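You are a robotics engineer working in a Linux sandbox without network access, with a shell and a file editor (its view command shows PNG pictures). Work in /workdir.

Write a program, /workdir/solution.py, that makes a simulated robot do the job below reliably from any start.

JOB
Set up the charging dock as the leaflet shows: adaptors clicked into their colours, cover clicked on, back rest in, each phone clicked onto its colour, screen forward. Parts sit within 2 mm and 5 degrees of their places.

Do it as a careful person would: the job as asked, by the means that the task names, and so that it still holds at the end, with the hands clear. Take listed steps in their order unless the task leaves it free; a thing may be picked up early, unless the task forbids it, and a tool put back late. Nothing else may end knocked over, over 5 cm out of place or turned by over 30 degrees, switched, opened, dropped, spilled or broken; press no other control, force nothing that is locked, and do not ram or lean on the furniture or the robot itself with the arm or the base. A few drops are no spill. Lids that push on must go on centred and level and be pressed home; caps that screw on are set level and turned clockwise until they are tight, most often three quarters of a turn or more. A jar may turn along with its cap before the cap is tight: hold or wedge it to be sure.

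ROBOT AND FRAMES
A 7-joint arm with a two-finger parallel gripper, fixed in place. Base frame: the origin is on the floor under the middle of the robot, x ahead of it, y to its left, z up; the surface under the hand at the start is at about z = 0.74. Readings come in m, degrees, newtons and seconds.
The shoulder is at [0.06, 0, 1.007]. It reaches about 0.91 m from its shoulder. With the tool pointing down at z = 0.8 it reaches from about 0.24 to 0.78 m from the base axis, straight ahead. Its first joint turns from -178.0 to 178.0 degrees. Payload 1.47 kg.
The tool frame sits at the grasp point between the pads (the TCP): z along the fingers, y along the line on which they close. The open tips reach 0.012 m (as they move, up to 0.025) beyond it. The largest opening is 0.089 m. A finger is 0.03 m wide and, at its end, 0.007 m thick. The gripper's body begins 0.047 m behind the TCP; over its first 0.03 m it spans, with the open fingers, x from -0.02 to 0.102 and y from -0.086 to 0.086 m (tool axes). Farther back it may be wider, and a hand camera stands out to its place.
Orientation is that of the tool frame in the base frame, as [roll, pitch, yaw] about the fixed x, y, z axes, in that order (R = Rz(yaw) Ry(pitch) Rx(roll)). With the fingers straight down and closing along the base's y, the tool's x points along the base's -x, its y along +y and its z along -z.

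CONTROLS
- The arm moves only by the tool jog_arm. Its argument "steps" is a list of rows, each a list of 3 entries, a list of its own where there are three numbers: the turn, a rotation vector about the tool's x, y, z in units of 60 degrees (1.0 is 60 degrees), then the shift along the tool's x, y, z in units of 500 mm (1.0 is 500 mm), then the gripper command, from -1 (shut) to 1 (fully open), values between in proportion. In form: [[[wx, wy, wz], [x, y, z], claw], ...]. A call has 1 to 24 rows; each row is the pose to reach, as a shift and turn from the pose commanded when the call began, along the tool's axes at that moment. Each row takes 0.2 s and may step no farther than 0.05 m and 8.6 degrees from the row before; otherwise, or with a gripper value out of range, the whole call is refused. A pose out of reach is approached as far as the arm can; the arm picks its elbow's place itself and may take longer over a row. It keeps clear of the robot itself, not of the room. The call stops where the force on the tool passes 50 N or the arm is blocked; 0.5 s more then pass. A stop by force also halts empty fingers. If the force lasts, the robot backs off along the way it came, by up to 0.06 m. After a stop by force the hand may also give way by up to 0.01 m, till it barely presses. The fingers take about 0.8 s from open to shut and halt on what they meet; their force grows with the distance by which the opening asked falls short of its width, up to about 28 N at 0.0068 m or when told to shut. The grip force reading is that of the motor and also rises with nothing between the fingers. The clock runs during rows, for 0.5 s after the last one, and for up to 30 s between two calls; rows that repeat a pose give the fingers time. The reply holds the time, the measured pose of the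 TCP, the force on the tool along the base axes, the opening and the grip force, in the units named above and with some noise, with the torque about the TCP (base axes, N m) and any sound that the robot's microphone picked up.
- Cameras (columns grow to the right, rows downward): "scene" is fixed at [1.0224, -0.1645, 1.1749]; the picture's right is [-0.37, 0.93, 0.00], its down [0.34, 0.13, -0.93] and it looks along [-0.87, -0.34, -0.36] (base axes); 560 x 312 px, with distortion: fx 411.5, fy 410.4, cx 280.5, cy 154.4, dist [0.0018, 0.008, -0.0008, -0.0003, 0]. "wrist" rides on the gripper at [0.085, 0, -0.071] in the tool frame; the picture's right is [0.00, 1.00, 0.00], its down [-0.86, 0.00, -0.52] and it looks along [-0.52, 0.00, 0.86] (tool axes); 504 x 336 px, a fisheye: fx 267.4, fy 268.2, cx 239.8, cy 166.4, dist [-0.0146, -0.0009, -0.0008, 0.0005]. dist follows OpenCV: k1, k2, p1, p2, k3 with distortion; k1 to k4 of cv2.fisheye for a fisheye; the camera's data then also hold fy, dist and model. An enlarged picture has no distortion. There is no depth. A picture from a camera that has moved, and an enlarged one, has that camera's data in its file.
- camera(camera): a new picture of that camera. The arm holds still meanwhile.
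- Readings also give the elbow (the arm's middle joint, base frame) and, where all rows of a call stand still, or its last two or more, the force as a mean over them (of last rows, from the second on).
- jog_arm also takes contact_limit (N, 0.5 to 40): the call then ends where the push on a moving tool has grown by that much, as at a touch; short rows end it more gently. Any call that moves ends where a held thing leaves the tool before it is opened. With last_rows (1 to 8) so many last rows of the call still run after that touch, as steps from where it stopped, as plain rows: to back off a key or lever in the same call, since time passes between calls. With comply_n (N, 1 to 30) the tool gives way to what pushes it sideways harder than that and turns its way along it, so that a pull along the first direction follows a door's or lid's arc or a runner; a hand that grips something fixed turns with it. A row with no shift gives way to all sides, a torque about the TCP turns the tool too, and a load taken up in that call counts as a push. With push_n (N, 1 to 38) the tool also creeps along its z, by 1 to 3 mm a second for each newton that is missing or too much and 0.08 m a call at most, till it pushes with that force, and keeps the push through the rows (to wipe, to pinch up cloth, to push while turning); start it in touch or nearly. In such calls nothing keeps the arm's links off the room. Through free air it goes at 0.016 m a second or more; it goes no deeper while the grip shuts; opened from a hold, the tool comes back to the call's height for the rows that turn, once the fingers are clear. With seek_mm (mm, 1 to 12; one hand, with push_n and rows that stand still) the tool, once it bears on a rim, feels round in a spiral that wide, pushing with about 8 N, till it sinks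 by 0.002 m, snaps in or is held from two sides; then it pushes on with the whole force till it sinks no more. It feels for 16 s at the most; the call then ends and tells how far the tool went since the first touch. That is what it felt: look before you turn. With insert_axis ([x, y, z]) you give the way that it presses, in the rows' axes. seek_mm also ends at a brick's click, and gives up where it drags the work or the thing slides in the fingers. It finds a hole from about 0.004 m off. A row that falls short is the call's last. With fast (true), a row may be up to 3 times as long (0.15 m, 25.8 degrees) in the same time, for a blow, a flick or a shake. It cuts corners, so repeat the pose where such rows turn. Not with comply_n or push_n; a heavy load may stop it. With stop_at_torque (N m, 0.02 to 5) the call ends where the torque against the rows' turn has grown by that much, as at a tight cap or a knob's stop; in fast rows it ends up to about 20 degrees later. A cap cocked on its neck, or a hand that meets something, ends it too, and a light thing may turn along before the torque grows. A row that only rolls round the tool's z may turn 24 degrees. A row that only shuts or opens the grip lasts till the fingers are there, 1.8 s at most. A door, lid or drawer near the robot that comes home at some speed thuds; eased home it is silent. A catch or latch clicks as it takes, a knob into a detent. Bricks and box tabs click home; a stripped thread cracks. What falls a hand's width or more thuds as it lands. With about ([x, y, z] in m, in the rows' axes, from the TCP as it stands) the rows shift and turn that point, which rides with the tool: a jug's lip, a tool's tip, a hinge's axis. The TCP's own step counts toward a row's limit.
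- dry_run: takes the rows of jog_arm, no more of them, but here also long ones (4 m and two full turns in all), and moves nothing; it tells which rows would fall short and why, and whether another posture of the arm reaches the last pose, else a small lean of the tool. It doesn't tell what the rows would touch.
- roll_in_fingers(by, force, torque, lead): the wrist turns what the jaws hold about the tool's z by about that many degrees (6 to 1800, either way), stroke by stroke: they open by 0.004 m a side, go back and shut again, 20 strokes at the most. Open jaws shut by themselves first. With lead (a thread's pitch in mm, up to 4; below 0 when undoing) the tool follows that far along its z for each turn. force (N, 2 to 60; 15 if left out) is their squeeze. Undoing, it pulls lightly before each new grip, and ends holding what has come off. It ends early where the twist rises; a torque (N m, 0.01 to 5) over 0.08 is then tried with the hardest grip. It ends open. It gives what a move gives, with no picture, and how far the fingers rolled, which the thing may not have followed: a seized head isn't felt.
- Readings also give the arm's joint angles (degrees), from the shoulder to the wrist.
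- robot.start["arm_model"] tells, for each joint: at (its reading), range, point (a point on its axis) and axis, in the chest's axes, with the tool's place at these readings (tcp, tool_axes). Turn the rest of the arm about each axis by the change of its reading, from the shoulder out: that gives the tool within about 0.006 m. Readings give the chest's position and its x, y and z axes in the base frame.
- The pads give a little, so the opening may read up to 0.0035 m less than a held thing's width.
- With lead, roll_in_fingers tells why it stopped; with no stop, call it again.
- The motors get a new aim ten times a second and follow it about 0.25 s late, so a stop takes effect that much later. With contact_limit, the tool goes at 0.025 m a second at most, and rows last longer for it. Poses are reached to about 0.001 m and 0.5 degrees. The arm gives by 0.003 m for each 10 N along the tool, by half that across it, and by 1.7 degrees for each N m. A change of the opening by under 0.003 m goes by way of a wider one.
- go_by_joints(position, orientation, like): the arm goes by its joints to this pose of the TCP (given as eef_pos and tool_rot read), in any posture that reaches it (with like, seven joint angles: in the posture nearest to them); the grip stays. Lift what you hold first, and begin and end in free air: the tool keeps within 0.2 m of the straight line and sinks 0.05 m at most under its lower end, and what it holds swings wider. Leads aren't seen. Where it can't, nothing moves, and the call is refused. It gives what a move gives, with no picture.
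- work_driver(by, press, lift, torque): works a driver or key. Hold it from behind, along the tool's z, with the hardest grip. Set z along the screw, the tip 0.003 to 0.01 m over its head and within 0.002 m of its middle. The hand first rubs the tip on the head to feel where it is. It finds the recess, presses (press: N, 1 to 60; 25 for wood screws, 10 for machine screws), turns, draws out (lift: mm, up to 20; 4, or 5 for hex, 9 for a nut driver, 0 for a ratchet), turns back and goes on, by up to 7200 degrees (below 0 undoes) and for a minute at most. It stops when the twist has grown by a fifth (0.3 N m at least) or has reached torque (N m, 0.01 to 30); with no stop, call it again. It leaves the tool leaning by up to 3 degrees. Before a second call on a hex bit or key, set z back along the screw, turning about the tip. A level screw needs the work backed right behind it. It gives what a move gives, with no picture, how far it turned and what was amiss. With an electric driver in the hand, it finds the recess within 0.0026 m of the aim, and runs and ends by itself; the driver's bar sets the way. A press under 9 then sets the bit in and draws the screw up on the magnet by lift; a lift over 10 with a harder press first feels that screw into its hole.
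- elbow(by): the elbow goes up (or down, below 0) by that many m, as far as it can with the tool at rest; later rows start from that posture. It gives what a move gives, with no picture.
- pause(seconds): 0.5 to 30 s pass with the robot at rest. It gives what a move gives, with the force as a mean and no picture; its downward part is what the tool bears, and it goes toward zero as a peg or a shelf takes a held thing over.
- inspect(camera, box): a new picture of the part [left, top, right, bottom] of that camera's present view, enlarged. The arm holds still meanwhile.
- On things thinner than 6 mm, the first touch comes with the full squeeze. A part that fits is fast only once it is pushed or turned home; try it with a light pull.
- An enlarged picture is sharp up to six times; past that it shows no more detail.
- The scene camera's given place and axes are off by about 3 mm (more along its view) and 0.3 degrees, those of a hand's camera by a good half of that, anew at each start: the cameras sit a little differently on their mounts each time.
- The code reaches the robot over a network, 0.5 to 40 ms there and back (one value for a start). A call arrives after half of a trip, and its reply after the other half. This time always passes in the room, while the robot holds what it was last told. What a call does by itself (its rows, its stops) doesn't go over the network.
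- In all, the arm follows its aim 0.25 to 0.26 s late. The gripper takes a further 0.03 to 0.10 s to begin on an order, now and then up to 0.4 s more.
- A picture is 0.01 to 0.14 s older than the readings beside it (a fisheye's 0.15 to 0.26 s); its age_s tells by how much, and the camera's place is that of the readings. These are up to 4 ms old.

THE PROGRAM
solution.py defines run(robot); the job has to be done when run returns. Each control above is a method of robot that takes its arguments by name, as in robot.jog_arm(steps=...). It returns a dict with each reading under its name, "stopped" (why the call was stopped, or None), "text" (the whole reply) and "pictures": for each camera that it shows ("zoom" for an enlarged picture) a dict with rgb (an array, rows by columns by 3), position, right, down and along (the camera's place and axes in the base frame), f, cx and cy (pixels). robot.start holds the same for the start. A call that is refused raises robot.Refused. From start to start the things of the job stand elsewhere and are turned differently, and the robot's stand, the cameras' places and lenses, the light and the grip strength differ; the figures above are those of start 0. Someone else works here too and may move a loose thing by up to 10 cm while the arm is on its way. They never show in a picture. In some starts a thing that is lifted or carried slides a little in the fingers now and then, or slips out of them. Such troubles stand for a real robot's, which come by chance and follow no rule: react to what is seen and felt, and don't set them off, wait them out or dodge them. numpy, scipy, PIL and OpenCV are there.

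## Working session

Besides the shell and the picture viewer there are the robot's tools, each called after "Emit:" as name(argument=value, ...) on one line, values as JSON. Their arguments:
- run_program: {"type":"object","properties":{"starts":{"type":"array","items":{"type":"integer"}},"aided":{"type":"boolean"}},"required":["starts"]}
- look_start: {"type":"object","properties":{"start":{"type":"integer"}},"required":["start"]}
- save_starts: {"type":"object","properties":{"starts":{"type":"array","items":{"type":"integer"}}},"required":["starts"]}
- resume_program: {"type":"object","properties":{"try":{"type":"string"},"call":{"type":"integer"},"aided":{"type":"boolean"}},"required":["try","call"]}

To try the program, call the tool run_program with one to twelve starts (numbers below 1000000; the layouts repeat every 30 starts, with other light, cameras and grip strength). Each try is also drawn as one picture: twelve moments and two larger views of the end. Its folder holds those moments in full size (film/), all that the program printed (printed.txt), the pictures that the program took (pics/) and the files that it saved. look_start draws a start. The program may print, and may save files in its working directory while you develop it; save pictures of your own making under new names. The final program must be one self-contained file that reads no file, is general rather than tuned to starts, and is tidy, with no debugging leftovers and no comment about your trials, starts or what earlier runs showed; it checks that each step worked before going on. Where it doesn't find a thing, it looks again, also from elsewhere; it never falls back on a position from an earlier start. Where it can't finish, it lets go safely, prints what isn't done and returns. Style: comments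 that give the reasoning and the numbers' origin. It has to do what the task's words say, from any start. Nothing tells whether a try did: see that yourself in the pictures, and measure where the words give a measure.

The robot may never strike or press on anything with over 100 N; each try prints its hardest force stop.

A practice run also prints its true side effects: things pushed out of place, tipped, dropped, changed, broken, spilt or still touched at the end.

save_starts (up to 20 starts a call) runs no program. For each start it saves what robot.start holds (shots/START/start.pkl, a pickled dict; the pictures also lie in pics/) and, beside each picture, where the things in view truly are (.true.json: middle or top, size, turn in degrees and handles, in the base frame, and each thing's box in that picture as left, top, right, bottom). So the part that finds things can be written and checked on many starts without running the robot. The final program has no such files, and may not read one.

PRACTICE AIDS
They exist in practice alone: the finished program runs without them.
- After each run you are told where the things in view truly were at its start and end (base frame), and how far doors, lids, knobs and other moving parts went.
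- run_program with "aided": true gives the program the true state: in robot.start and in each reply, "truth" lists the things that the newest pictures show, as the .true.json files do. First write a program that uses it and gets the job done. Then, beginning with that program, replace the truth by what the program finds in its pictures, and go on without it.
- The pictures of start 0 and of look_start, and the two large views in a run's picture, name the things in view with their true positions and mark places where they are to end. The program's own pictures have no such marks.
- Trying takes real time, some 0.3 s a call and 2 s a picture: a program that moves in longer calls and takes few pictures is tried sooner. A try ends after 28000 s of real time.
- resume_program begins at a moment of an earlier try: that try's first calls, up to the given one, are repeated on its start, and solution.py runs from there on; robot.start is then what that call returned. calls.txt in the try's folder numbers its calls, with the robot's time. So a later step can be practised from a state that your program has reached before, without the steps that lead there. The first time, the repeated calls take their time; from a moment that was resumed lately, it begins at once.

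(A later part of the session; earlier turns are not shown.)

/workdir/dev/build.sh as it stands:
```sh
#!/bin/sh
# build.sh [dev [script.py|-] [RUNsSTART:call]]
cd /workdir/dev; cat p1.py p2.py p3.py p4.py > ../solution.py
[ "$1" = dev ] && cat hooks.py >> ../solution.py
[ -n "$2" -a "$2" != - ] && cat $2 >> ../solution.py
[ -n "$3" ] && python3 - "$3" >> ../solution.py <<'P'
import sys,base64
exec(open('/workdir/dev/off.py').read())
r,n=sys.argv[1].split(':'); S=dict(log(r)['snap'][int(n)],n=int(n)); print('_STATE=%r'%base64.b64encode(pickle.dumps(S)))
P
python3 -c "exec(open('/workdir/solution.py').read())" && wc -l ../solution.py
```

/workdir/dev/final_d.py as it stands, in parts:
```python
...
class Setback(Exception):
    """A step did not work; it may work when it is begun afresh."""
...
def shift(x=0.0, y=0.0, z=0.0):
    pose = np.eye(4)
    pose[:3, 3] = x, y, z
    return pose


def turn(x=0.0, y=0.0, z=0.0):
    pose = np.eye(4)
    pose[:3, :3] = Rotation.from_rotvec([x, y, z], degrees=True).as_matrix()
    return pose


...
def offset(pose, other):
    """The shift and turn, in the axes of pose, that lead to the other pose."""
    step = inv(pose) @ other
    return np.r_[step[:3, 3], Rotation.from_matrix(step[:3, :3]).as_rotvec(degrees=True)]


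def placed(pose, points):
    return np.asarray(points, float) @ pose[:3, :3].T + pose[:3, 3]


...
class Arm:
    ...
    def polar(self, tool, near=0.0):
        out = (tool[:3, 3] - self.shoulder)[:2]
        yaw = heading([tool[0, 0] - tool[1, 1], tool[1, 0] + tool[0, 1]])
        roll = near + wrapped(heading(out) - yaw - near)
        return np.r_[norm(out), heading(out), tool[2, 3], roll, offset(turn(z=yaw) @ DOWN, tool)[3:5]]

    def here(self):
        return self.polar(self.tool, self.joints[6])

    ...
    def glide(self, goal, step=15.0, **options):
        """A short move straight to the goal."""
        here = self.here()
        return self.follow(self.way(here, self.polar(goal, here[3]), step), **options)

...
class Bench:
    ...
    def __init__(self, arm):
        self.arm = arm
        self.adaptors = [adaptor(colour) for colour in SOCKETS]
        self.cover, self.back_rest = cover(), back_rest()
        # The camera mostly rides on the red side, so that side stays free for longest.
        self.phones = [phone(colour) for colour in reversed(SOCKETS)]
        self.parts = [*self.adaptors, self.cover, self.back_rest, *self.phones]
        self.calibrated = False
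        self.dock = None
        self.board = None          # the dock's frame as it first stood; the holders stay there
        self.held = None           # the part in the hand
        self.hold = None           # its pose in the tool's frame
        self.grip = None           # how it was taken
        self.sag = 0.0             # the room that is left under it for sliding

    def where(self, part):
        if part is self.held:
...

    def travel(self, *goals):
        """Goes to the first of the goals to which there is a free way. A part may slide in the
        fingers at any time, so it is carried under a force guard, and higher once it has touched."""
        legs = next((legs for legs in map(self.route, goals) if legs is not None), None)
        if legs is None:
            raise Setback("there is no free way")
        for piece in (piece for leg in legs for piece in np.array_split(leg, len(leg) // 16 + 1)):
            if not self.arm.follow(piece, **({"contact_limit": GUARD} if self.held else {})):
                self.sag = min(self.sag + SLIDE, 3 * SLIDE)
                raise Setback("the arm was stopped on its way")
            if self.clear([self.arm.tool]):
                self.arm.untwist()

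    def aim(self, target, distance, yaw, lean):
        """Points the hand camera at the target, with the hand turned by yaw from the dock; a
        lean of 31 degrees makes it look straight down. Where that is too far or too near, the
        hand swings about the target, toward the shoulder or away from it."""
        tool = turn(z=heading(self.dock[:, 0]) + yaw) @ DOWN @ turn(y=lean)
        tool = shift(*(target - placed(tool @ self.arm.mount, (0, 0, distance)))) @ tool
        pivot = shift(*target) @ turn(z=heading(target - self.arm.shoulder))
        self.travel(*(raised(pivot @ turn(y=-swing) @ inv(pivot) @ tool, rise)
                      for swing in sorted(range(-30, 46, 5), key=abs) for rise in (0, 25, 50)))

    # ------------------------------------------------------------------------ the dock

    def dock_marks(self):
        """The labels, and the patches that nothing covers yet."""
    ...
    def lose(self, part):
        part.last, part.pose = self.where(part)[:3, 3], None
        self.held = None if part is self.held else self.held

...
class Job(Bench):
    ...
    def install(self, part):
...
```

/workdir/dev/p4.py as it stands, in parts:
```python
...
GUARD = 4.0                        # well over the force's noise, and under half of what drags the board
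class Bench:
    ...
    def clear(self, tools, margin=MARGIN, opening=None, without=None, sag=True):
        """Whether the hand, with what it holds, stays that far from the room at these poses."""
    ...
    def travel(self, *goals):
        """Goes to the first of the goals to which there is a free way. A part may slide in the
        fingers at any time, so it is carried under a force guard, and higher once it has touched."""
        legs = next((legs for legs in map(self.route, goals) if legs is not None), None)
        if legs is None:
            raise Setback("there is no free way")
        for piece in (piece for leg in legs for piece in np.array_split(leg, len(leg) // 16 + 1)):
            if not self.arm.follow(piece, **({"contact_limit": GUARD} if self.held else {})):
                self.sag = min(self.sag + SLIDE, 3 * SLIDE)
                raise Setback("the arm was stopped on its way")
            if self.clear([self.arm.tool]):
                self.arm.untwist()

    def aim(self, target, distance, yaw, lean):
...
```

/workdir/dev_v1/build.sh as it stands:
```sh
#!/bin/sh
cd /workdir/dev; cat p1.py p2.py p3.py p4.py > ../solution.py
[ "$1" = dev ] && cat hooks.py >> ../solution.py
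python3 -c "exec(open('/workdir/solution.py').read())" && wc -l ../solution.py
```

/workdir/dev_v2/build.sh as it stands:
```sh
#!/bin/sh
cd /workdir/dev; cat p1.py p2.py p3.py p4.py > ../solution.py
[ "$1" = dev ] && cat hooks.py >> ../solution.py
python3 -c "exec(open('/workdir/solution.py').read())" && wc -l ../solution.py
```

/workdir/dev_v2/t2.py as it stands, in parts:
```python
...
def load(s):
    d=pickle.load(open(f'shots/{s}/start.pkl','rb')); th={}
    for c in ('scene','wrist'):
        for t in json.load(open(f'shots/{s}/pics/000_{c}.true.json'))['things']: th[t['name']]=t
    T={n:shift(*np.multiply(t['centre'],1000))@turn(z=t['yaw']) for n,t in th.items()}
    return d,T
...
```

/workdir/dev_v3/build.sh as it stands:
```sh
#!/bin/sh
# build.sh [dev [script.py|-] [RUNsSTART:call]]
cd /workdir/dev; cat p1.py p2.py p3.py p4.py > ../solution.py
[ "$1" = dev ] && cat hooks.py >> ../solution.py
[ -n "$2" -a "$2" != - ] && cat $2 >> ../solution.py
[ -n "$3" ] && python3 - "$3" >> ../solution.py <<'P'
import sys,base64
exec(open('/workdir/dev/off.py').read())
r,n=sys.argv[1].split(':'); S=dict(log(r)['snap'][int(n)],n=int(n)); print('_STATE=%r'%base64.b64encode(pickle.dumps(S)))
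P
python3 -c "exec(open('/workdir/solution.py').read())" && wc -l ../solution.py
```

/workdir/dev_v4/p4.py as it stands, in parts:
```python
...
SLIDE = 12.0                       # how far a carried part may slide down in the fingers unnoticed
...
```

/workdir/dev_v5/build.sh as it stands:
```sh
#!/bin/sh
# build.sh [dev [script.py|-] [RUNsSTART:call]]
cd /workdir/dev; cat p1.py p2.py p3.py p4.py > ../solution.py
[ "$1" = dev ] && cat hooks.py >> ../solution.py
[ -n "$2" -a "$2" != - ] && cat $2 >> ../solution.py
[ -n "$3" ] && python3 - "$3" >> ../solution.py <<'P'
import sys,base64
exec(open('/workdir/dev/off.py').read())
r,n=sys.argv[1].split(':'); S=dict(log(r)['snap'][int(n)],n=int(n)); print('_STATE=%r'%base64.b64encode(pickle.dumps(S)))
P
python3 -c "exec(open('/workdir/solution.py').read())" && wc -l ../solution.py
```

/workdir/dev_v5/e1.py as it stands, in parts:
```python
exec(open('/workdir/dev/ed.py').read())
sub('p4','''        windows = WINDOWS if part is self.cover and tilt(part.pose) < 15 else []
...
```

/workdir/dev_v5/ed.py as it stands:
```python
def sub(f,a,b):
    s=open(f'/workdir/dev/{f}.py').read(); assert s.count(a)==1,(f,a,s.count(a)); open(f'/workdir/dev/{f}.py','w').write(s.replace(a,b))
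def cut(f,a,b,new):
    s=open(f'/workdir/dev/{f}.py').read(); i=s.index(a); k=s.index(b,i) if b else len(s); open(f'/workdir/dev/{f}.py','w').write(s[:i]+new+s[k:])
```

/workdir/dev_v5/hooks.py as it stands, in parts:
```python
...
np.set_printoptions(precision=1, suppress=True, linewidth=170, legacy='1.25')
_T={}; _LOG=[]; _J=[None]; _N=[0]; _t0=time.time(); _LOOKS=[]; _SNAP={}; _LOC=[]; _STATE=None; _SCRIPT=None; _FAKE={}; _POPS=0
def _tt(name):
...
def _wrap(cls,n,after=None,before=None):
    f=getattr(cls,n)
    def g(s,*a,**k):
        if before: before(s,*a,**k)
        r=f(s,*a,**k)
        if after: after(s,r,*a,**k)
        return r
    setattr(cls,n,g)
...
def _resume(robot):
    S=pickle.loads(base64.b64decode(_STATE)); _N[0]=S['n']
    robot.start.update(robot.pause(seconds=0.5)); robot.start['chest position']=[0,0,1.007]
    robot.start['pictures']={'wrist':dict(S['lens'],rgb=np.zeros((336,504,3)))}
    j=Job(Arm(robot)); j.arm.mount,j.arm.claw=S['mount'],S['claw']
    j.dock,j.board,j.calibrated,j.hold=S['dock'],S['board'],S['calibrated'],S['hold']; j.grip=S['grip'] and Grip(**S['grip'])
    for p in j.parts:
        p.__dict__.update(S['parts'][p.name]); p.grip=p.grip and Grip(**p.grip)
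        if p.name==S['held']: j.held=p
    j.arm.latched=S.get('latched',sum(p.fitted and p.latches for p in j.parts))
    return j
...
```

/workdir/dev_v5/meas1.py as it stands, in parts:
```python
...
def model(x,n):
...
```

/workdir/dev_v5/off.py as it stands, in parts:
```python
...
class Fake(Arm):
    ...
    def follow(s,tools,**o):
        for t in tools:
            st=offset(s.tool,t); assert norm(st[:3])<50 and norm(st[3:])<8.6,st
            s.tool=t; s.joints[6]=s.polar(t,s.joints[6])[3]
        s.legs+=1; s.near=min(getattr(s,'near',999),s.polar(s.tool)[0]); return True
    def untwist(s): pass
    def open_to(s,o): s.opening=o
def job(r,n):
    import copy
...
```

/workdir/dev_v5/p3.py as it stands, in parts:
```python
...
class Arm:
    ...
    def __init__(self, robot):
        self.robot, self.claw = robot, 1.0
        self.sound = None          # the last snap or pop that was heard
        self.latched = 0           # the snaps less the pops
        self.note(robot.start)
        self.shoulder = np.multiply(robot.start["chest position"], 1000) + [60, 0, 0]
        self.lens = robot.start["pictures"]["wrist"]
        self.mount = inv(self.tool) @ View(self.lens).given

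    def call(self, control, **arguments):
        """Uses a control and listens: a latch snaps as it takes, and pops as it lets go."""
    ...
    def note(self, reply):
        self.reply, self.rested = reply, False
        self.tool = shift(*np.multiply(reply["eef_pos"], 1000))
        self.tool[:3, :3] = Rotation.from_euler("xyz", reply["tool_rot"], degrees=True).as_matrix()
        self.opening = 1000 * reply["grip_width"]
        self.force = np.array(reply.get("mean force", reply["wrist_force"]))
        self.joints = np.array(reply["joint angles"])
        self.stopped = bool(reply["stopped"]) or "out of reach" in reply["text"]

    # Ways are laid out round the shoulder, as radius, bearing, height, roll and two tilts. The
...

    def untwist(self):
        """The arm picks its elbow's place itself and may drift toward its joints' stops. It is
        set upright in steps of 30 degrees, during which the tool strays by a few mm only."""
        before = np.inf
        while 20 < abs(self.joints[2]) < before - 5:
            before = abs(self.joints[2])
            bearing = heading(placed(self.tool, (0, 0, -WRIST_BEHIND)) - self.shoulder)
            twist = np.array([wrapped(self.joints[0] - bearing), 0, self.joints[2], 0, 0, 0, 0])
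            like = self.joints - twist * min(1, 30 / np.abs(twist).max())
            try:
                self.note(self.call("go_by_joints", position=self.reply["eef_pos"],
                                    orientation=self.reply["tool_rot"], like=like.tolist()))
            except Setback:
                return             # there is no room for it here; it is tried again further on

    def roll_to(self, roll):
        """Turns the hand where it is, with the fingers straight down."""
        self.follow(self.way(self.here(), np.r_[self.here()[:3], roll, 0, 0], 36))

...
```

```bash
cd /workdir; cat > dev/script.py <<'E'
def _jg(s,r,tools,**o):
    j=_J[0]
    if j and j.held is j.cover: print(f'    [{_N[0]}] jog',len(tools),'J',s.joints.round(0).tolist(),'polar',s.here().round(0).tolist(),'want',s.polar(tools[-1]).round(0).tolist(),'F',s.force.round(1).tolist(),*[l for l in s.reply['text'].split('\n') if s.stopped and ('allow' in l or 'reach' in l or 'stop' in l)])
_wrap(Arm,'jog',_jg)
def _SCRIPT(j):
    j.lose(j.cover); _N[0]=171
    for k in range(3):
        try: j.install(j.cover); break
        except Setback as e: print('attempt',k+1,e)
E
sh dev/build.sh dev script.py 77s408:161
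```

```text
1732 ../solution.py
```

Emit:
resume_program(try="076_start408", call=171, aided=true)

```text
start 408: the program ran to its end; ended at 306 s after 68 calls; force stops 0; side effects: dock cover is still touched; picture: runs/079_start408/film.png
truly, at the start (base frame, m): white back rest middle [0.25, -0.646, 0.784], turned 180.0 degrees; red adaptor middle [0.465, -0.598, 0.766], turned -180.0 degrees; green adaptor middle [0.465, -0.478, 0.766], turned 180.0 degrees; blue adaptor middle [0.465, -0.538, 0.766], turned -180.0 degrees; dark dock cover middle [0.199, -0.315, 0.747], turned 23.0 degrees; red cased phone middle [-0.019, -0.616, 0.812], turned -180.0 degrees; green cased phone middle [0.055, -0.46, 0.812], turned -180.0 degrees; blue cased phone middle [0.018, -0.538, 0.812], turned -180.0 degrees; white charging dock middle [0.25, -0.548, 0.76], turned 180.0 degrees; grey work board middle [0.25, -0.538, 0.755], turned 180.0 degrees
truly, at the end (base frame, m): white back rest middle [0.25, -0.646, 0.784], turned -180.0 degrees; red adaptor middle [0.328, -0.548, 0.777], turned 180.0 degrees; green adaptor middle [0.25, -0.548, 0.777], turned -180.0 degrees; blue adaptor middle [0.172, -0.548, 0.776], turned 180.0 degrees; dark dock cover middle [0.204, -0.568, 0.893], turned -143.0 degrees; red cased phone middle [-0.019, -0.616, 0.812], turned -180.0 degrees; green cased phone middle [0.055, -0.46, 0.812], turned -180.0 degrees; blue cased phone middle [0.018, -0.538, 0.812], turned -180.0 degrees; white charging dock middle [0.25, -0.548, 0.76], turned -180.0 degrees; grey work board middle [0.25, -0.538, 0.755], turned -180.0 degrees; dock leaflet middle [0.262, -0.82, 0.873], turned 179.0 degrees
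attempt 1 the arm was stopped on its way
attempt 2 the arm was stopped on its way
attempt 3 the arm was stopped on its way
calls 238 real 315
```

```bash
cd /workdir; cut -c1-420 runs/079*/log.txt | tail -50
```

```text
    [175] untwist [-53.0, 11.7, -25.6, 100.5, 26.8, 66.8, -88.4] -> [-74.0, 10.7, -2.5, 101.0, 21.8, 65.1, -85.1]
  [178] measure_dock dock share 1.00 d [0.8, 0.6, -0.0, 0.0, -0.0, 0.0] TRUE-ERR [-0.3, 0.3, 0.2, 0.0, -0.0, 0.1] tilt 0
[200] LOCATED dark cover views [183, 188, 194, 200] [114.4, -291.8, -25.0, -0.0, 0.0, -158.7] shares [1.0, 0.99, 0.99, 0.57] TRUE-ERR [0.2, -0.3, 0.3, -0.0, -0.0, 0.3] tilt 0 7s
[200] PICK dark cover [114.4, -291.8, -25.0, -0.0, 0.0, -158.7] tips [-54.0, 0.0, 4.0] w 40.0 56.0 polar [281.0, -87.0, 772.0, -109.0, -0.0, 30.0]
    [207] untwist [-81.3, -3.8, -21.9, 153.3, 29.8, 52.2, -147.1] -> [-91.6, -3.6, -11.5, 153.2, 30.5, 52.6, -147.7]
  [209] measure dark cover share 1.00 d [0.2, -0.2, 0.1, -0.4, 0.2, 0.0] TRUE-ERR [0.4, -0.5, 0.4, -0.4, 0.2, 0.4] tilt 0
    [219] creep True [-0.4, -0.4, 0.5] [0.3, 0.1, 0.0]
[220] PLACE dark cover w 40.0
    [221] jog 3 J [-91.0, -3.0, -12.0, 154.0, 30.0, 52.0, -148.0] polar [280.0, -87.0, 798.0, -109.0, -0.0, 30.0] want [280.0, -87.0, 798.0, -109.0, -0.0, 30.0] F [-0.3, 0.1, -0.6]
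  [223] hold dark cover 0.80 of 4 [100, 100, 71, 22] best [0.0, -0.2, 0.0, 0.0, 0.0, -0.0] used [0.0, -0.0, 0.0, -0.0, 0.0, 0.0] TRUE-ERR [-0.0, 0.4, 0.3, -0.2, 0.3, 0.5] tilt 0
    [224] jog 11 J [-94.0, -21.0, -12.0, 147.0, 21.0, 72.0, -135.0] polar [281.0, -87.0, 917.0, -109.0, -0.0, 30.0] want [280.0, -87.0, 918.0, -109.0, -0.0, 30.0] F [-0.3, -0.3, -1.3]
    [225] jog 12 J [-92.0, -23.0, 8.0, 156.0, 45.0, 29.0, -73.0] polar [399.0, -80.0, 918.0, -32.0, -0.0, 30.0] want [399.0, -80.0, 918.0, -32.0, -0.0, 30.0] F [-0.1, -0.4, -0.7]
    [226] jog 12 J [-162.0, -29.0, 93.0, 132.0, 12.0, 27.0, 43.0] polar [517.0, -72.0, 917.0, 44.0, 0.0, 30.0] want [518.0, -73.0, 918.0, 44.0, -0.0, 30.0] F [-0.4, -0.4, -1.1]
    [227] untwist [-161.8, -29.1, 93.2, 131.9, 12.1, 27.4, 43.4] -> [-161.7, -29.1, 93.2, 131.9, 12.2, 27.5, 43.5]
    [228] out of reach, approached as far as the arm can: row 5 (row 5: joint 1 at its end (1 is at the shoulder); short
    [228] jog 11 J [-175.0, -64.0, 93.0, 106.0, 42.0, 60.0, 52.0] polar [563.0, -70.0, 919.0, 72.0, -0.0, 30.0] want [627.0, -66.0, 918.0, 114.0, -0.0, 30.0] F [-0.7, -0.3, -0.2] out of reach, approached as far as the arm can: row 5 (row 5: joint 1 at its end (1 is at the shoulder); short by 0.005 m and 3.0 degrees) joints allow a turn about the tool's z of: [130.0, -230.0]
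attempt 1 the arm was stopped on its way
[229] PLACE dark cover w 40.0
    [230] jog 1 J [-175.0, -64.0, 93.0, 106.0, 42.0, 60.0, 52.0] polar [563.0, -70.0, 919.0, 72.0, -0.0, 30.0] want [563.0, -70.0, 919.0, 72.0, -0.0, 30.0] F [0.1, -0.0, -1.0]
  [232] hold dark cover 0.80 of 4 [98, 98, 71, 22] best [0.0, -0.3, -0.2, 0.0, 0.1, -0.1] used [0.0, -0.0, 0.0, -0.0, 0.0, 0.0] TRUE-ERR [0.2, 0.4, 1.0, -0.2, -0.2, -0.1] tilt 0
    [233] out of reach, approached as far as the arm can: row 1 (row 1: joint 1 at its end (1 is at the shoulder); short
    [233] jog 8 J [-175.0, -66.0, 92.0, 106.0, 44.0, 61.0, 51.0] polar [563.0, -70.0, 919.0, 73.0, 0.0, 30.0] want [627.0, -66.0, 865.0, 114.0, -0.0, 30.0] F [-0.2, 0.1, -0.8] out of reach, approached as far as the arm can: row 1 (row 1: joint 1 at its end (1 is at the shoulder); short by 0.011 m and 5.0 degrees) joints allow a turn about the tool's z of: [120.0, -230.0]
attempt 2 the arm was stopped on its way
[234] PLACE dark cover w 40.0
    [235] jog 1 J [-175.0, -66.0, 92.0, 106.0, 44.0, 61.0, 51.0] polar [563.0, -70.0, 919.0, 73.0, 0.0, 30.0] want [563.0, -70.0, 919.0, 73.0, 0.0, 30.0] F [-0.0, -0.1, -0.9]
  [237] hold dark cover 0.80 of 4 [98, 98, 71, 14] best [0.0, -0.3, -0.2, 0.0, 0.1, -0.1] used [0.0, -0.0, 0.0, -0.0, 0.0, 0.0] TRUE-ERR [0.5, 0.3, 0.5, 0.2, 0.0, 0.6] tilt 0
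    [238] out of reach, approached as far as the arm can: row 1 (row 1: joint 1 at its end (1 is at the shoulder); short
    [238] jog 8 J [-175.0, -65.0, 92.0, 106.0, 43.0, 61.0, 52.0] polar [563.0, -70.0, 918.0, 73.0, 0.0, 30.0] want [627.0, -66.0, 875.0, 114.0, -0.0, 30.0] F [0.3, 0.3, -1.1] out of reach, approached as far as the arm can: row 1 (row 1: joint 1 at its end (1 is at the shoulder); short by 0.01 m and 5.0 degrees) joints allow a turn about the tool's z of: [120.0, -230.0]
attempt 3 the arm was stopped on its way
calls 238 real 315
```

```bash
cd /workdir; python3 - <<'E'
import pickle,pprint
s=pickle.load(open('shots/18/start.pkl','rb')); pprint.pprint(s['arm_model'],width=200); print(s['joint angles'],s['elbow'],s['eef_pos'],s['tool_rot'],s['chest position'])
E
grep -h "untwist" runs/0[5-7]*/log.txt | python3 -c "
import sys,re,numpy as np
R=[]
for l in sys.stdin:
    m=re.findall(r'\[([-\d., ]+)\]',l)
    if len(m)==3:
        a,b=(np.array(eval(x)) for x in m[1:]); R.append((a,b))
print(len(R)); 
A=np.array([r[0] for r in R]);B=np.array([r[1] for r in R])
g=np.abs(A[:,2])-np.abs(B[:,2])
print('gain quantiles',np.quantile(g,[0,.01,.05,.1,.5,.9]).round(1)); print('J3 quantiles',np.quantile(np.abs(A[:,2]),[.5,.9,.99,1]))
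np.save('dev/untw.npy',np.array(R))
for k in np.argsort(-np.abs(A[:,2]))[:14]: print(A[k],B[k])
print((g<5).sum())
"; grep -l "elbow(by\|elbow\"" dev_v*/* dev/*.py 2>/dev/null | head; grep -l "elbow$" runs/*/calls.txt | head
```

```text
{'at': [-67.62, -4.63, -1.59, 114.92, -0.13, 69.7, 110.8],
 'axis': [[0.0, 0.0, 1.0], [0.9246, 0.3808, 0.0], [-0.0307, 0.0746, 0.9967], [0.9348, 0.3551, 0.0022], [0.3338, -0.8766, -0.3468], [0.9345, 0.3559, 0.0001], [0.0001, -0.0001, -1.0]],
 'point': [[0.06, 0.0, 0.0], [0.06, 0.0, 0.0], [0.051, 0.0219, 0.292], [0.0696, -0.027, 0.2963], [0.1933, -0.3524, 0.2502], [0.1933, -0.3524, 0.2502], [0.2203, -0.4235, 0.1532]],
 'range': [[-175.0, 175.0], [-116.0, 118.0], [-175.0, 175.0], [-3.0, 181.0], [-175.0, 175.0], [-95.0, 178.0], [-175.0, 175.0]],
 'slides': [False, False, False, False, False, False, False],
 'tcp': [0.2204, -0.4235, 0.0034],
 'tool_axes': [[-1.0, -0.0007, -0.0001], [-0.0007, 1.0, -0.0001], [0.0001, -0.0001, -1.0]]}
[-67.6, -4.6, -1.6, 114.9, -0.1, 69.7, 110.8] [0.0682, -0.0272, 1.3032] [0.2204, -0.4234, 1.0105] [180.0, 0.0, -180.0] [-0.0, -0.0001, 1.007]
427
gain quantiles [ 0.   0.   9.3 12.6 18.8 23.5]
J3 quantiles [ 27.7   55.16  76.34 116.6 ]
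[  88.3   51.4 -116.6  121.4   44.4   88.6   81.7] [  88.3   51.5 -116.6  121.3   44.4   88.6   81.8]
[  98.    40.1 -106.4  115.7   35.3   74.6   30.1] [ 102.7   31.2 -106.4  116.5   26.7   70.1   36.8]
[ 114.3   11.3 -100.7  116.9   16.2   52.4  -17. ] [ 95.7  -7.9 -75.4 117.3  -9.2  51.2   1.3]
[-161.8  -29.1   93.2  131.9   12.1   27.4   43.4] [-161.7  -29.1   93.2  131.9   12.2   27.5   43.5]
[ -38.9  -22.4  -76.6  119.9    7.    78.3 -114.3] [ -58.    -7.9  -63.4  119.    19.7   81.9 -125.9]
[ -40.4  -22.2  -75.6  120.4    7.1   77.8 -114.8] [ -60.2   -8.8  -61.1  120.    19.1   80.5 -126. ]
[ 95.7  -7.9 -75.4 117.3  -9.2  51.2   1.3] [ 64.4  -2.8 -46.2 117.6  -1.4  50.5  -4.2]
[ -40.7  -22.9  -75.   120.5    6.3   78.2 -114.1] [ -61.1   -8.7  -60.3  119.8   18.9   81.4 -125.7]
[-35.  -36.8 -70.7 126.3  -4.4  73.4 -98.1] [ -52.3  -19.2  -59.9  126.1   12.6   74.6 -113.6]
[ -37.7  -33.8  -69.2  126.1   -1.    73.7 -100.9] [ -52.5  -19.9  -59.6  126.    12.5   74.9 -113.3]
[ -38.8  -31.4  -69.2  126.4    1.4   73.3 -103.4] [ -54.7  -18.   -58.4  126.1   14.4   75.1 -115.3]
[ 55.2 -42.9 -68.6 128.3  -8.5  74.1 -92.9] [  37.8  -23.6  -58.4  128.3   10.2   74.2 -110.4]
[ -40.5  -28.8  -67.8  125.8    3.5   73.9 -104.6] [ -58.7  -16.2  -54.4  125.6   15.9   76.  -115.9]
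[-30.8 -43.1 -67.  130.9  -8.2  70.  -87.8] [ -45.9  -26.7  -57.8  131.     8.9   70.  -103.3]
18
dev_v1/p3.py
runs/014_start14/calls.txt
runs/015_start0/calls.txt
runs/015_start14/calls.txt
runs/016_start14/calls.txt
runs/017_start1/calls.txt
runs/017_start11/calls.txt
runs/017_start12/calls.txt
runs/017_start2/calls.txt
runs/017_start3/calls.txt
runs/018_start3/calls.txt
```

```bash
cd /workdir; cp dev/p3.py dev/p3_d.bak; cp dev/p4.py dev/p4_d.bak; python3 - <<'E'
exec(open('dev/ed.py').read())
cut('p3','    def untwist(self):','    def roll_to(self, roll):','''    def swivel(self, joints):
        """The change of the joints, of one degree at most, that moves the elbow but not the tool."""
        link, screws = np.eye(4), []
        for axis, point, angle in zip(self.model["axis"], self.model["point"], joints - self.model["at"]):
            screws.append([*link[:3, :3] @ axis, *np.cross(placed(link, point), link[:3, :3] @ axis)])
            link = link @ shift(*point) @ turn(*np.multiply(angle, axis)) @ inv(shift(*point))
        change = np.linalg.svd(np.transpose(screws))[2][-1]
        return change / np.abs(change).max()

    def postures_to_upright(self):
        """The postures, a degree apart, on the shorter way round to an untwisted third joint;
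        none if both ways meet a joint's stop."""
        low, high = np.transpose(self.model["range"])
        ways = [[self.joints, self.joints + side * self.swivel(self.joints)] for side in (1, -1)]
        for _ in range(360):
            ways = [way for way in ways if np.all((low - 1 < way[-1]) & (way[-1] < high + 1))]
            for way in ways:
                if abs(way[-1][2]) < 5:
                    return way
                change = self.swivel(way[-1])
                way.append(way[-1] + change * np.sign(change @ (way[-1] - way[-2])))
        return []

    def untwist(self):
        """The arm picks its elbow's place itself and may drift toward its joints' stops. It is
        set upright in steps of up to 25 degrees, during which the tool strays by a few mm only."""
        postures = self.postures_to_upright() if abs(self.joints[2]) > 20 else []
        position, orientation = self.reply["eef_pos"], self.reply["tool_rot"]
        # If there is no room for it here, it is tried again further on.
        with contextlib.suppress(Setback):
            for like in postures[:0:-25][::-1]:
                self.note(self.call("go_by_joints", position=position, orientation=orientation, like=like.tolist()))

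''')
sub('p3','''        self.lens = robot.start["pictures"]["wrist"]
''','''        self.model, self.lens = robot.start["arm_model"], robot.start["pictures"]["wrist"]
''')
sub('p3','''        self.stopped = bool(reply["stopped"]) or "out of reach" in reply["text"]
''','''        self.touched = bool(reply["stopped"])
        self.stopped = self.touched or "out of reach" in reply["text"]
''')
sub('p4','''            if not self.arm.follow(piece, **({"contact_limit": GUARD} if self.held else {})):
                self.sag = min(self.sag + SLIDE, 3 * SLIDE)
                raise Setback("the arm was stopped on its way")
            if self.clear([self.arm.tool]):
                self.arm.untwist()
''','''            through = self.arm.follow(piece, **({"contact_limit": GUARD} if self.held else {}))
            if not self.arm.touched and self.clear([self.arm.tool]):
                self.arm.untwist()
            if not through:
                self.sag = min(self.sag + SLIDE, 3 * SLIDE)
                raise Setback("the arm was stopped on its way")
''')
E
sed -n '/def swivel/,/def roll_to/p' dev/p3.py | head -5
cat > dev/t19.py <<'E'
exec(open('/workdir/dev/off.py').read())
st=pickle.load(open('/workdir/shots/18/start.pkl','rb')); a=Fake(st); a.model=M=st['arm_model']
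def fk(j):
    L=np.eye(4)
    for ax,p,an in zip(M['axis'],M['point'],j-M['at']): L=L@shift(*p)@turn(*np.multiply(an,ax))@inv(shift(*p))
    return 1000*placed(L,M['tcp'])
R=np.load('/workdir/dev/untw.npy'); A=np.vstack([R[:,0],[[-175,-64,93,106,42,60,52]]]); out=[]
for j in A:
    a.joints=j; t0=time.process_time(); P=a.postures_to_upright(); dt=time.process_time()-t0
    if not P: print('none',j); continue
    W=[j]+P[:0:-25][::-1]
    stray=max(norm(fk((u+v)/2)-(fk(u)+fk(v))/2) for u,v in zip(W,W[1:]))
    out.append((len(P),stray,norm(fk(P[-1])-fk(j)),dt))
    if len(P)>75 or stray>12: print(j,P[-1].round(0),np.round(out[-1],1))
print(np.quantile(out,[.5,.9,.99,1],axis=0))
old=[norm(fk((u+v)/2)-(fk(u)+fk(v))/2) for u,v in R]; print('old stray',np.quantile(old,[.5,.9,.99,1]))
E
python3 dev/t19.py
```

```text
    def swivel(self, joints):
        """The change of the joints, of one degree at most, that moves the elbow but not the tool."""
        link, screws = np.eye(4), []
        for axis, point, angle in zip(self.model["axis"], self.model["point"], joints - self.model["at"]):
            screws.append([*link[:3, :3] @ axis, *np.cross(placed(link, point), link[:3, :3] @ axis)])
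[ 56.3 -45.1 -64.  134.   -8.7  69.2 -86.4] [ -16.  -15.   -4.  132.   29.   76. -121.] [76.  10.   2.6  0.1]
[ -38.8  -31.4  -69.2  126.4    1.4   73.3 -103.4] [-114.   -8.   -5.  125.   27.   80. -127.] [77.   9.5  2.2  0.1]
[ -40.7  -22.9  -75.   120.5    6.3   78.2 -114.1] [-120.   -4.   -5.  119.   25.   84. -131.] [81.   7.   1.8  0.1]
[-32.9 -40.1 -66.2 130.9  -5.3  69.7 -90.8] [-107.  -12.   -4.  129.   29.   77. -122.] [77.  10.1  2.5  0.1]
[-30.8 -43.1 -67.  130.9  -8.2  70.  -87.8] [-107.  -12.   -4.  129.   29.   77. -121.] [80.  10.   2.7  0.1]
[ -38.9  -22.4  -76.6  119.9    7.    78.3 -114.3] [-119.   -3.   -5.  119.   25.   84. -131.] [83.   6.3  1.8  0.1]
[ 56.3 -44.9 -63.7 133.3  -8.7  69.9 -86.1] [ -17.  -15.   -4.  132.   29.   77. -120.] [76.  10.   2.6  0.1]
[ 55.2 -42.9 -68.6 128.3  -8.5  74.1 -92.9] [ -23.  -10.   -4.  127.   27.   81. -126.] [83.   9.9  2.7  0.1]
[-35.  -36.8 -70.7 126.3  -4.4  73.4 -98.1] [-114.   -8.   -4.  125.   27.   80. -127.] [83.   9.3  2.5  0.1]
none [  88.3   51.4 -116.6  121.4   44.4   88.6   81.7]
none [  98.    40.1 -106.4  115.7   35.3   74.6   30.1]
none [ 114.3   11.3 -100.7  116.9   16.2   52.4  -17. ]
[ -37.7  -33.8  -69.2  126.1   -1.    73.7 -100.9] [-114.   -8.   -4.  125.   27.   81. -127.] [79.   9.4  2.3  0.1]
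[ -40.4  -22.2  -75.6  120.4    7.1   77.8 -114.8] [-120.   -3.   -4.  119.   25.   84. -132.] [82.   6.4  1.8  0.1]
none [-161.8  -29.1   93.2  131.9   12.1   27.4   43.4]
none [-175.  -64.   93.  106.   42.   60.   52.]
[[25.    2.88  0.61  0.02]
 [57.    5.81  1.28  0.05]
 [80.78  9.8   2.53  0.09]
 [83.   10.06  2.73  0.15]]
old stray [ 2.56  4.72  7.07 17.33]
```

```bash
cd /workdir; cat dev/plan2.py | head -40; cat > dev/t20.py <<'E'
exec(open('/workdir/dev/off.py').read())
st=pickle.load(open('/workdir/shots/18/start.pkl','rb')); a=Fake(st); a.model=M=st['arm_model']
def fk(j):
    L=np.eye(4)
    for ax,p,an in zip(M['axis'],M['point'],j-M['at']): L=L@shift(*np.multiply(p,1000))@turn(*np.multiply(an,ax))@inv(shift(*np.multiply(p,1000)))
    T=shift(*np.multiply(M['tcp'],1000)); T[:3,:3]=Rotation.from_matrix(np.transpose(M['tool_axes'])).as_matrix()
    return shift(z=1007)@L@T
def ik(T,j):
    f=lambda x:np.r_[offset(fk(x),T),x[2]]
    return least_squares(f,j).x
for z in (918,1000,1060):
  j=np.array([-94.,-21,0,147,21,72,-135]); print(z)
  for T in a.way(np.array([280,-87,z,-109,0,30.]),np.array([627,-66,z,114,0,30.]),12)[::3]:
    j=ik(T,j); print(a.polar(T).round(0),j.round(0))
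E
python3 dev/t20.py
```

```text
src=open('/workdir/dev/plan.py').read(); exec(src[:src.index('def one')])
def one(k):
    st=pickle.load(open(f'/workdir/shots/{k}/start.pkl','rb')); T=truth(k); a=Fake(st); j=Job(a); out=[]
    D=tpose(T,'dock')
    if D is None: return f'{k} none'
    j.dock=j.board=D
    for p in j.parts: p.pose=p.home=D@shift(*HOME[p.name],p.stored) if p.name in HOME else tpose(T,'cover')
    a.roll_to(np.clip(a.here()[3],-120,120)); j.aim(placed(D,(0,-30,0)),330,180,20)
    for x,y in ((-230,60),(-150,0),(0,-70),(0,30),(150,-40),(260,60),(0,-230),(-300,0)):
      for d in (250,330):
        c=placed(D,(x,y,-12)); s=''
        for roll,lean in ((-90,31),(-140,-10),(0,0),(150,-20)):
            try: j.aim(c,d,heading(c-a.shoulder)-heading(D[:,0])-roll,lean); v=(a.tool@a.mount)[:3,2]; s+=f' {np.degrees(np.arcsin(v@D[:3,1])):.0f}'
            except Setback: s+=' FAIL'
        if 'FAIL' in s or (x,y,d)==(0,-70,330): out.append(f'{x},{y},{d}:{s}')
    return f'{k} '+' | '.join(out)
with mp.Pool(2) as P:
    for r in P.imap(one,range(0,30)): print(r)
918
[ 290.  -86.  918. -103.   -0.   30.] [-105.  -20.    0.  147.   27.   72. -134.]
[320. -85. 918. -84.  -0.  30.] [-103.  -22.    0.  150.   33.   64. -120.]
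[349. -83. 918. -64.  -0.  30.] [ -98.  -24.    0.  153.   39.   52. -104.]
[379. -81. 918. -45.  -0.  30.] [-90. -24.  -0. 155.  41.  38. -85.]
[409. -79. 918. -26.  -0.  30.] [-81. -21.  -0. 156.  38.  23. -61.]
[439. -77. 918.  -7.  -0.  30.] [-77. -16.  -0. 155.  15.  12. -21.]
[468. -76. 918.  12.  -0.  30.] [-76. -10.   0. 148. -25.  13.  34.]
[498. -74. 918.  31.   0.  30.] [-71.  -3.   0. 138. -41.  25.  68.]
[528. -72. 918.  50.   0.  30.] [-65.   6.  -0. 125. -41.  40.  87.]
[558. -70. 918.  69.   0.  30.] [-60.  16.   0. 109. -37.  55. 101.]
[587. -68. 918.  89.  -0.  30.] [-58.  28.   0.  90. -32.  70. 112.]
[617. -67. 918. 108.  -0.  30.] [-57.  44.   0.  63. -26.  88. 122.]
1000
[ 290.  -86. 1000. -103.   -0.   30.] [-107.  -26.    0.  138.   25.   86. -129.]
[ 320.  -85. 1000.  -84.   -0.   30.] [-105.  -28.    0.  141.   30.   77. -113.]
[ 349.  -83. 1000.  -64.   -0.   30.] [-100.  -30.   -0.  144.   33.   65.  -96.]
[ 379.  -81. 1000.  -45.   -0.   30.] [-93. -32.   0. 147.  32.  51. -75.]
[ 409.  -79. 1000.  -26.   -0.   30.] [-85. -30.   0. 149.  25.  38. -49.]
[ 439.  -77. 1000.   -7.   -0.   30.] [-78. -26.  -0. 148.   8.  28. -14.]
[ 468.  -76. 1000.   12.   -0.   30.] [-74. -19.   0. 142. -14.  28.  24.]
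[ 498.  -74. 1000.   31.    0.   30.] [-69. -11.  -0. 132. -29.  37.  56.]
[ 528.  -72. 1000.   50.    0.   30.] [-63.  -1.  -0. 119. -34.  50.  78.]
[ 558.  -70. 1000.   69.    0.   30.] [-59.  11.  -0. 103. -33.  65.  94.]
[ 587.  -68. 1000.   89.   -0.   30.] [-57.  25.   0.  82. -30.  80. 107.]
[ 617.  -67. 1000.  108.   -0.   30.] [-56.  45.   0.  49. -27. 100. 117.]
1060
[ 290.  -86. 1060. -103.   -0.   30.] [-108.  -27.    0.  129.   25.   95. -125.]
[ 320.  -85. 1060.  -84.   -0.   30.] [-106.  -29.    0.  132.   29.   86. -109.]
[ 349.  -83. 1060.  -64.   -0.   30.] [-101.  -32.   -0.  136.   31.   74.  -91.]
[ 379.  -81. 1060.  -45.   -0.   30.] [-94. -34.   0. 140.  29.  61. -70.]
[ 409.  -79. 1060.  -26.   -0.   30.] [-86. -33.  -0. 141.  22.  48. -44.]
[ 439.  -77. 1060.   -7.   -0.   30.] [-79. -29.   0. 140.   7.  39. -13.]
[ 468.  -76. 1060.   12.   -0.   30.] [-73. -23.  -0. 135. -11.  39.  21.]
[ 498.  -74. 1060.   31.    0.   30.] [-68. -14.  -0. 125. -25.  46.  51.]
[ 528.  -72. 1060.   50.    0.   30.] [-63.  -3.   0. 112. -30.  58.  73.]
[ 558.  -70. 1060.   69.    0.   30.] [-59.  10.  -0.  95. -31.  72.  90.]
[ 587.  -68. 1060.   89.   -0.   30.] [-57.  25.   0.  72. -29.  89. 103.]
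[ 617.  -67. 1060.  108.   -0.   30.] [-55.  55.  -0.  22. -29. 114. 109.]
```

```bash
cd /workdir; grep -n -E "untwist \[(88.3|98.0|114.3|95.7)" runs/0*/log.txt | cut -c1-200; f=$(grep -l -E "untwist \[(88.3|98.0)" runs/0*/log.txt | tail -1); grep -n -B6 -A14 -E "untwist \[(98.0)" $f | cut -c1-200; python3 - <<'E'
import pickle
for k in range(30):
    s=pickle.load(open(f'/workdir/shots/{k}/start.pkl','rb')); print(k,s['joint angles'],end=' | ' if k%2==0 else '\n')
E
```

```text
runs/061_start50/log.txt:1:    [3] untwist [88.3, 51.4, -116.6, 121.4, 44.4, 88.6, 81.7] -> [88.3, 51.5, -116.6, 121.3, 44.4, 88.6, 81.8]
runs/061_start50/log.txt:2:    [5] untwist [98.0, 40.1, -106.4, 115.7, 35.3, 74.6, 30.1] -> [102.7, 31.2, -106.4, 116.5, 26.7, 70.1, 36.8]
runs/061_start50/log.txt:3:    [7] untwist [114.3, 11.3, -100.7, 116.9, 16.2, 52.4, -17.0] -> [95.7, -7.9, -75.4, 117.3, -9.2, 51.2, 1.3]
runs/061_start50/log.txt:4:    [8] untwist [95.7, -7.9, -75.4, 117.3, -9.2, 51.2, 1.3] -> [64.4, -2.8, -46.2, 117.6, -1.4, 50.5, -4.2]
1-    [3] untwist [88.3, 51.4, -116.6, 121.4, 44.4, 88.6, 81.7] -> [88.3, 51.5, -116.6, 121.3, 44.4, 88.6, 81.8]
2:    [5] untwist [98.0, 40.1, -106.4, 115.7, 35.3, 74.6, 30.1] -> [102.7, 31.2, -106.4, 116.5, 26.7, 70.1, 36.8]
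3-    [7] untwist [114.3, 11.3, -100.7, 116.9, 16.2, 52.4, -17.0] -> [95.7, -7.9, -75.4, 117.3, -9.2, 51.2, 1.3]
4-    [8] untwist [95.7, -7.9, -75.4, 117.3, -9.2, 51.2, 1.3] -> [64.4, -2.8, -46.2, 117.6, -1.4, 50.5, -4.2]
5-    [9] untwist [64.4, -2.8, -46.2, 117.6, -1.4, 50.5, -4.2] -> [48.8, -2.2, -30.8, 117.6, -0.2, 50.4, -5.1]
6-    [10] untwist [48.8, -2.2, -30.8, 117.6, -0.2, 50.4, -5.1] -> [19.7, -1.9, -2.1, 117.7, 1.2, 50.4, -6.1]
7-  [14] measure_dock dock share 1.00 d [1.3, 0.9, -1.1, 0.0, 0.0, -0.1] TRUE-ERR [-1.8, -2.7, -1.1, 0.0, 0.0, 0.1] tilt 0
8-    [23] untwist [53.0, 27.9, -32.0, 90.7, 5.6, 69.1, 111.5] -> [33.6, 24.9, -7.5, 90.6, -6.3, 69.3, 119.2]
9-[25] calibrated [2.05, 1.71, -0.83, -0.04, 0.03, 0.12] TRUE-ERR [-0.3, -0.2, 0.3, 0.0, 0.0, -0.1] tilt 0
10-  [30] measure red adaptor share 0.86 d [0.8, -0.8, -0.0, 0.1, 0.0, -5.3] TRUE-ERR [-0.1, -0.2, 0.3, 0.1, 0.0, -0.0] tilt 0
11-  [31] measure dark cover share 1.00 d [0.5, -0.5, 0.6, 3.3, -2.2, 1.1] TRUE-ERR [-0.0, -0.3, 1.0, 3.2, -2.2, -0.1] tilt 4
12-  [32] measure white back rest share 0.97 d [0.3, -0.6, 0.0, 0.1, -0.1, -0.3] TRUE-ERR [-0.1, 0.0, 0.3, 0.1, -0.1, -0.1] tilt 0
13-  [33] measure blue phone share 0.00 d [0.6, -1.9, -0.0, -0.0, 0.0, -3.3] TRUE-ERR [-1.1, -0.3, 0.3, -0.0, 0.0, 0.1] tilt 0
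14-  [34] measure green phone share 1.00 d [0.6, -0.1, -0.0, 0.0, 0.0, 0.3] TRUE-ERR [0.1, -0.2, 0.3, 0.0, 0.0, -0.3] tilt 0
15-  [39] measure blue phone share 0.76 d [0.7, -0.3, -0.0, 0.5, -0.0, 0.7] TRUE-ERR [-0.2, -0.1, 0.3, 0.5, -0.0, 0.5] tilt 0
16-  [40] measure red phone share 0.98 d [0.5, -1.2, 0.0, -0.0, -0.0, -0.6] TRUE-ERR [-0.2, -0.8, 0.4, -0.0, -0.0, 0.0] tilt 0
0 [-54.3, -25.0, 0.6, 134.1, 0.3, 70.9, 126.1] | 1 [-27.7, -0.8, -2.5, 112.1, 0.0, 68.7, 149.8]
2 [-36.9, -8.9, 2.3, 110.2, 0.3, 78.7, 145.2] | 3 [64.1, -3.3, 1.2, 102.8, 0.1, 80.4, -114.7]
4 [43.2, -16.2, 1.6, 128.6, 0.5, 67.6, -135.4] | 5 [-31.7, 1.0, -2.6, 107.3, 0.1, 71.7, 145.6]
6 [87.4, -37.4, -66.8, 118.2, -34.5, 80.5, -147.9] | 7 [-71.6, 2.1, 28.2, 99.6, -1.0, 78.5, 136.8]
8 [-78.1, 2.6, 33.2, 103.5, -1.5, 74.3, 135.5] | 9 [61.3, -8.4, 0.4, 104.3, 0.1, 84.1, -118.3]
10 [-75.0, -19.9, 0.4, 119.5, 0.1, 80.3, 105.4] | 11 [62.1, -36.3, -28.7, 132.0, -16.7, 81.2, -139.1]
12 [62.0, -19.0, -0.4, 121.1, -0.1, 77.9, -118.4] | 13 [-92.3, -48.4, 51.7, 125.9, 35.9, 89.2, 127.1]
14 [67.3, -38.3, -36.8, 123.9, -21.8, 88.5, -142.5] | 15 [-47.8, -9.9, 16.9, 120.3, 3.1, 69.2, 147.8]
16 [-55.5, -24.5, -0.2, 122.4, -0.1, 82.1, 124.4] | 17 [37.2, 1.3, 2.2, 103.2, -0.1, 75.5, -140.6]
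18 [-67.6, -4.6, -1.6, 114.9, -0.1, 69.7, 110.8] | 19 [-44.5, -13.7, 17.3, 124.6, 4.4, 68.6, 150.7]
20 [55.0, -18.4, -35.3, 118.0, -10.7, 77.4, -156.5] | 21 [76.7, -12.0, 0.0, 121.9, 0.0, 70.1, -103.3]
22 [-70.2, 3.5, -1.3, 108.0, 0.1, 68.5, 108.4] | 23 [-61.7, -26.6, 0.2, 120.7, 0.2, 85.9, 118.4]
24 [-104.6, 7.1, -1.4, 87.5, 0.2, 85.5, 74.0] | 25 [73.6, -46.9, -51.4, 115.9, -35.0, 96.4, -151.3]
26 [85.6, -43.0, -61.1, 122.6, -37.0, 83.3, -142.3] | 27 [-72.6, -16.0, 0.2, 114.4, 0.0, 81.5, 107.5]
28 [-78.2, -16.6, 0.0, 124.3, 0.0, 72.3, 101.8] | 29 [94.9, -33.1, -63.1, 120.3, -29.8, 77.9, -137.0]
```

```bash
cd /workdir; python3 - <<'E'
exec(open('dev/ed.py').read())
cut('p3','    def postures_to_upright(self):','    def roll_to(self, roll):','''    def way_upright(self):
        """The postures, a degree apart, on the shorter way round to an untwisted third joint.
        There are none if the shoulder has turned over: both ways then meet a joint's stop."""
        low, high = np.transpose(self.model["range"])
        ways = [[self.joints, self.joints + side * self.swivel(self.joints)] for side in (1, -1)]
        for _ in range(180):
            ways = [way for way in ways if np.all((low - 1 < way[-1]) & (way[-1] < high + 1))]
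            for way in ways:
                if abs(way[-1][2]) < 5:
                    return way
                change = self.swivel(way[-1])
                way.append(way[-1] + change * np.sign(change @ (way[-1] - way[-2])))
        return []

    def untwist(self):
        """The arm picks its elbow's place itself and may drift toward its joints' stops. It is
        set upright in steps of up to 25 degrees, during which the tool strays by a few mm only."""
        postures = self.way_upright() if abs(self.joints[2]) > 20 else []
        position, orientation = self.reply["eef_pos"], self.reply["tool_rot"]
        # If there is no room for it here, it is tried again further on.
        with contextlib.suppress(Setback):
            for like in postures[:0:-25][::-1]:
                self.note(self.call("go_by_joints", position=position, orientation=orientation, like=like.tolist()))

''')
cut('p4','    def travel(self, *goals):','    def aim(self','''    def travel(self, *goals):
        """Goes to the first of the goals to which there is a free way."""
        legs = next((legs for legs in map(self.route, goals) if legs is not None), None)
        if legs is None:
            raise Setback("there is no free way")
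        for leg in legs:
            for piece in np.array_split(leg, (len(leg) - 1) // self.stride + 1):
                self.advance(piece)

    def advance(self, tools):
        """Goes a piece of the way. A part may slide in the fingers at any time, so it is carried
        under a force guard, and higher once it has touched."""
        arm, guard = self.arm, {"contact_limit": GUARD} if self.held else {}
        start, upright = arm.tool, arm.way_upright()
        through = arm.follow(tools, **guard)
        if upright and not arm.touched and not arm.way_upright():
            # The shoulder may turn over where the wrist is nearly straight. Going back undoes that.
            arm.glide(start, **guard)
            through, self.stride = False, 2
        if not arm.touched and self.clear([arm.tool]):
            arm.untwist()
        if not through:
            self.sag = min(self.sag + SLIDE, 3 * SLIDE)
            raise Setback("the arm was stopped on its way")

''')
sub('p4','''        self.sag = 0.0             # the room that is left under it for sliding
''','''        self.sag = 0.0             # the room that is left under it for sliding
        self.stride = 15           # how many rows the arm goes before its posture is seen to
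''')
h=open('dev/hooks.py').read()
h=h.replace("robot.start.update(robot.pause(seconds=0.5)); robot.start['chest position']=[0,0,1.007]\n    robot.start['pictures']={","robot.start.update(robot.pause(seconds=0.5)); robot.start['chest position']=[0,0,1.007]; robot.start.setdefault('arm_model',_MODEL)\n    robot.start['pictures']={")
import pickle
m=pickle.load(open('shots/18/start.pkl','rb'))['arm_model']
h=h.replace("_T={}; _LOG=[]","_MODEL=%r\n_T={}; _LOG=[]"%m,1)
open('dev/hooks.py','w').write(h)
o=open('dev/off.py').read()
o=o.replace("    def untwist(s): pass\n","    def untwist(s): pass\n    def way_upright(s): return [0]\n")
open('dev/off.py','w').write(o)
E
sh dev/build.sh dev script.py 77s408:161
```

```text
1765 ../solution.py
```

Emit:
resume_program(try="076_start408", call=171, aided=true)

```text
start 408: the program ran to its end; ended at 342 s after 91 calls; force stops 0; side effects: none; picture: runs/080_start408/film.png
truly, at the start (base frame, m): white back rest middle [0.25, -0.646, 0.784], turned 180.0 degrees; red adaptor middle [0.465, -0.598, 0.766], turned -180.0 degrees; green adaptor middle [0.465, -0.478, 0.766], turned 180.0 degrees; blue adaptor middle [0.465, -0.538, 0.766], turned -180.0 degrees; dark dock cover middle [0.199, -0.315, 0.747], turned 23.0 degrees; red cased phone middle [-0.019, -0.616, 0.812], turned -180.0 degrees; green cased phone middle [0.055, -0.46, 0.812], turned -180.0 degrees; blue cased phone middle [0.018, -0.538, 0.812], turned -180.0 degrees; white charging dock middle [0.25, -0.548, 0.76], turned 180.0 degrees; grey work board middle [0.25, -0.538, 0.755], turned 180.0 degrees
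truly, at the end (base frame, m): white back rest middle [0.25, -0.646, 0.784], turned -180.0 degrees; red adaptor middle [0.328, -0.548, 0.777], turned 180.0 degrees; green adaptor middle [0.25, -0.548, 0.777], turned -180.0 degrees; blue adaptor middle [0.172, -0.548, 0.776], turned 180.0 degrees; dark dock cover middle [0.25, -0.546, 0.779], turned -180.0 degrees; red cased phone middle [-0.019, -0.616, 0.812], turned -180.0 degrees; green cased phone middle [0.055, -0.46, 0.812], turned -180.0 degrees; blue cased phone middle [0.018, -0.538, 0.812], turned -180.0 degrees; white charging dock middle [0.25, -0.548, 0.76], turned -180.0 degrees; grey work board middle [0.25, -0.538, 0.755], turned -180.0 degrees; dock leaflet middle [0.262, -0.82, 0.873], turned 179.0 degrees
attempt 1 the arm was stopped on its way
calls 261 real 140
```

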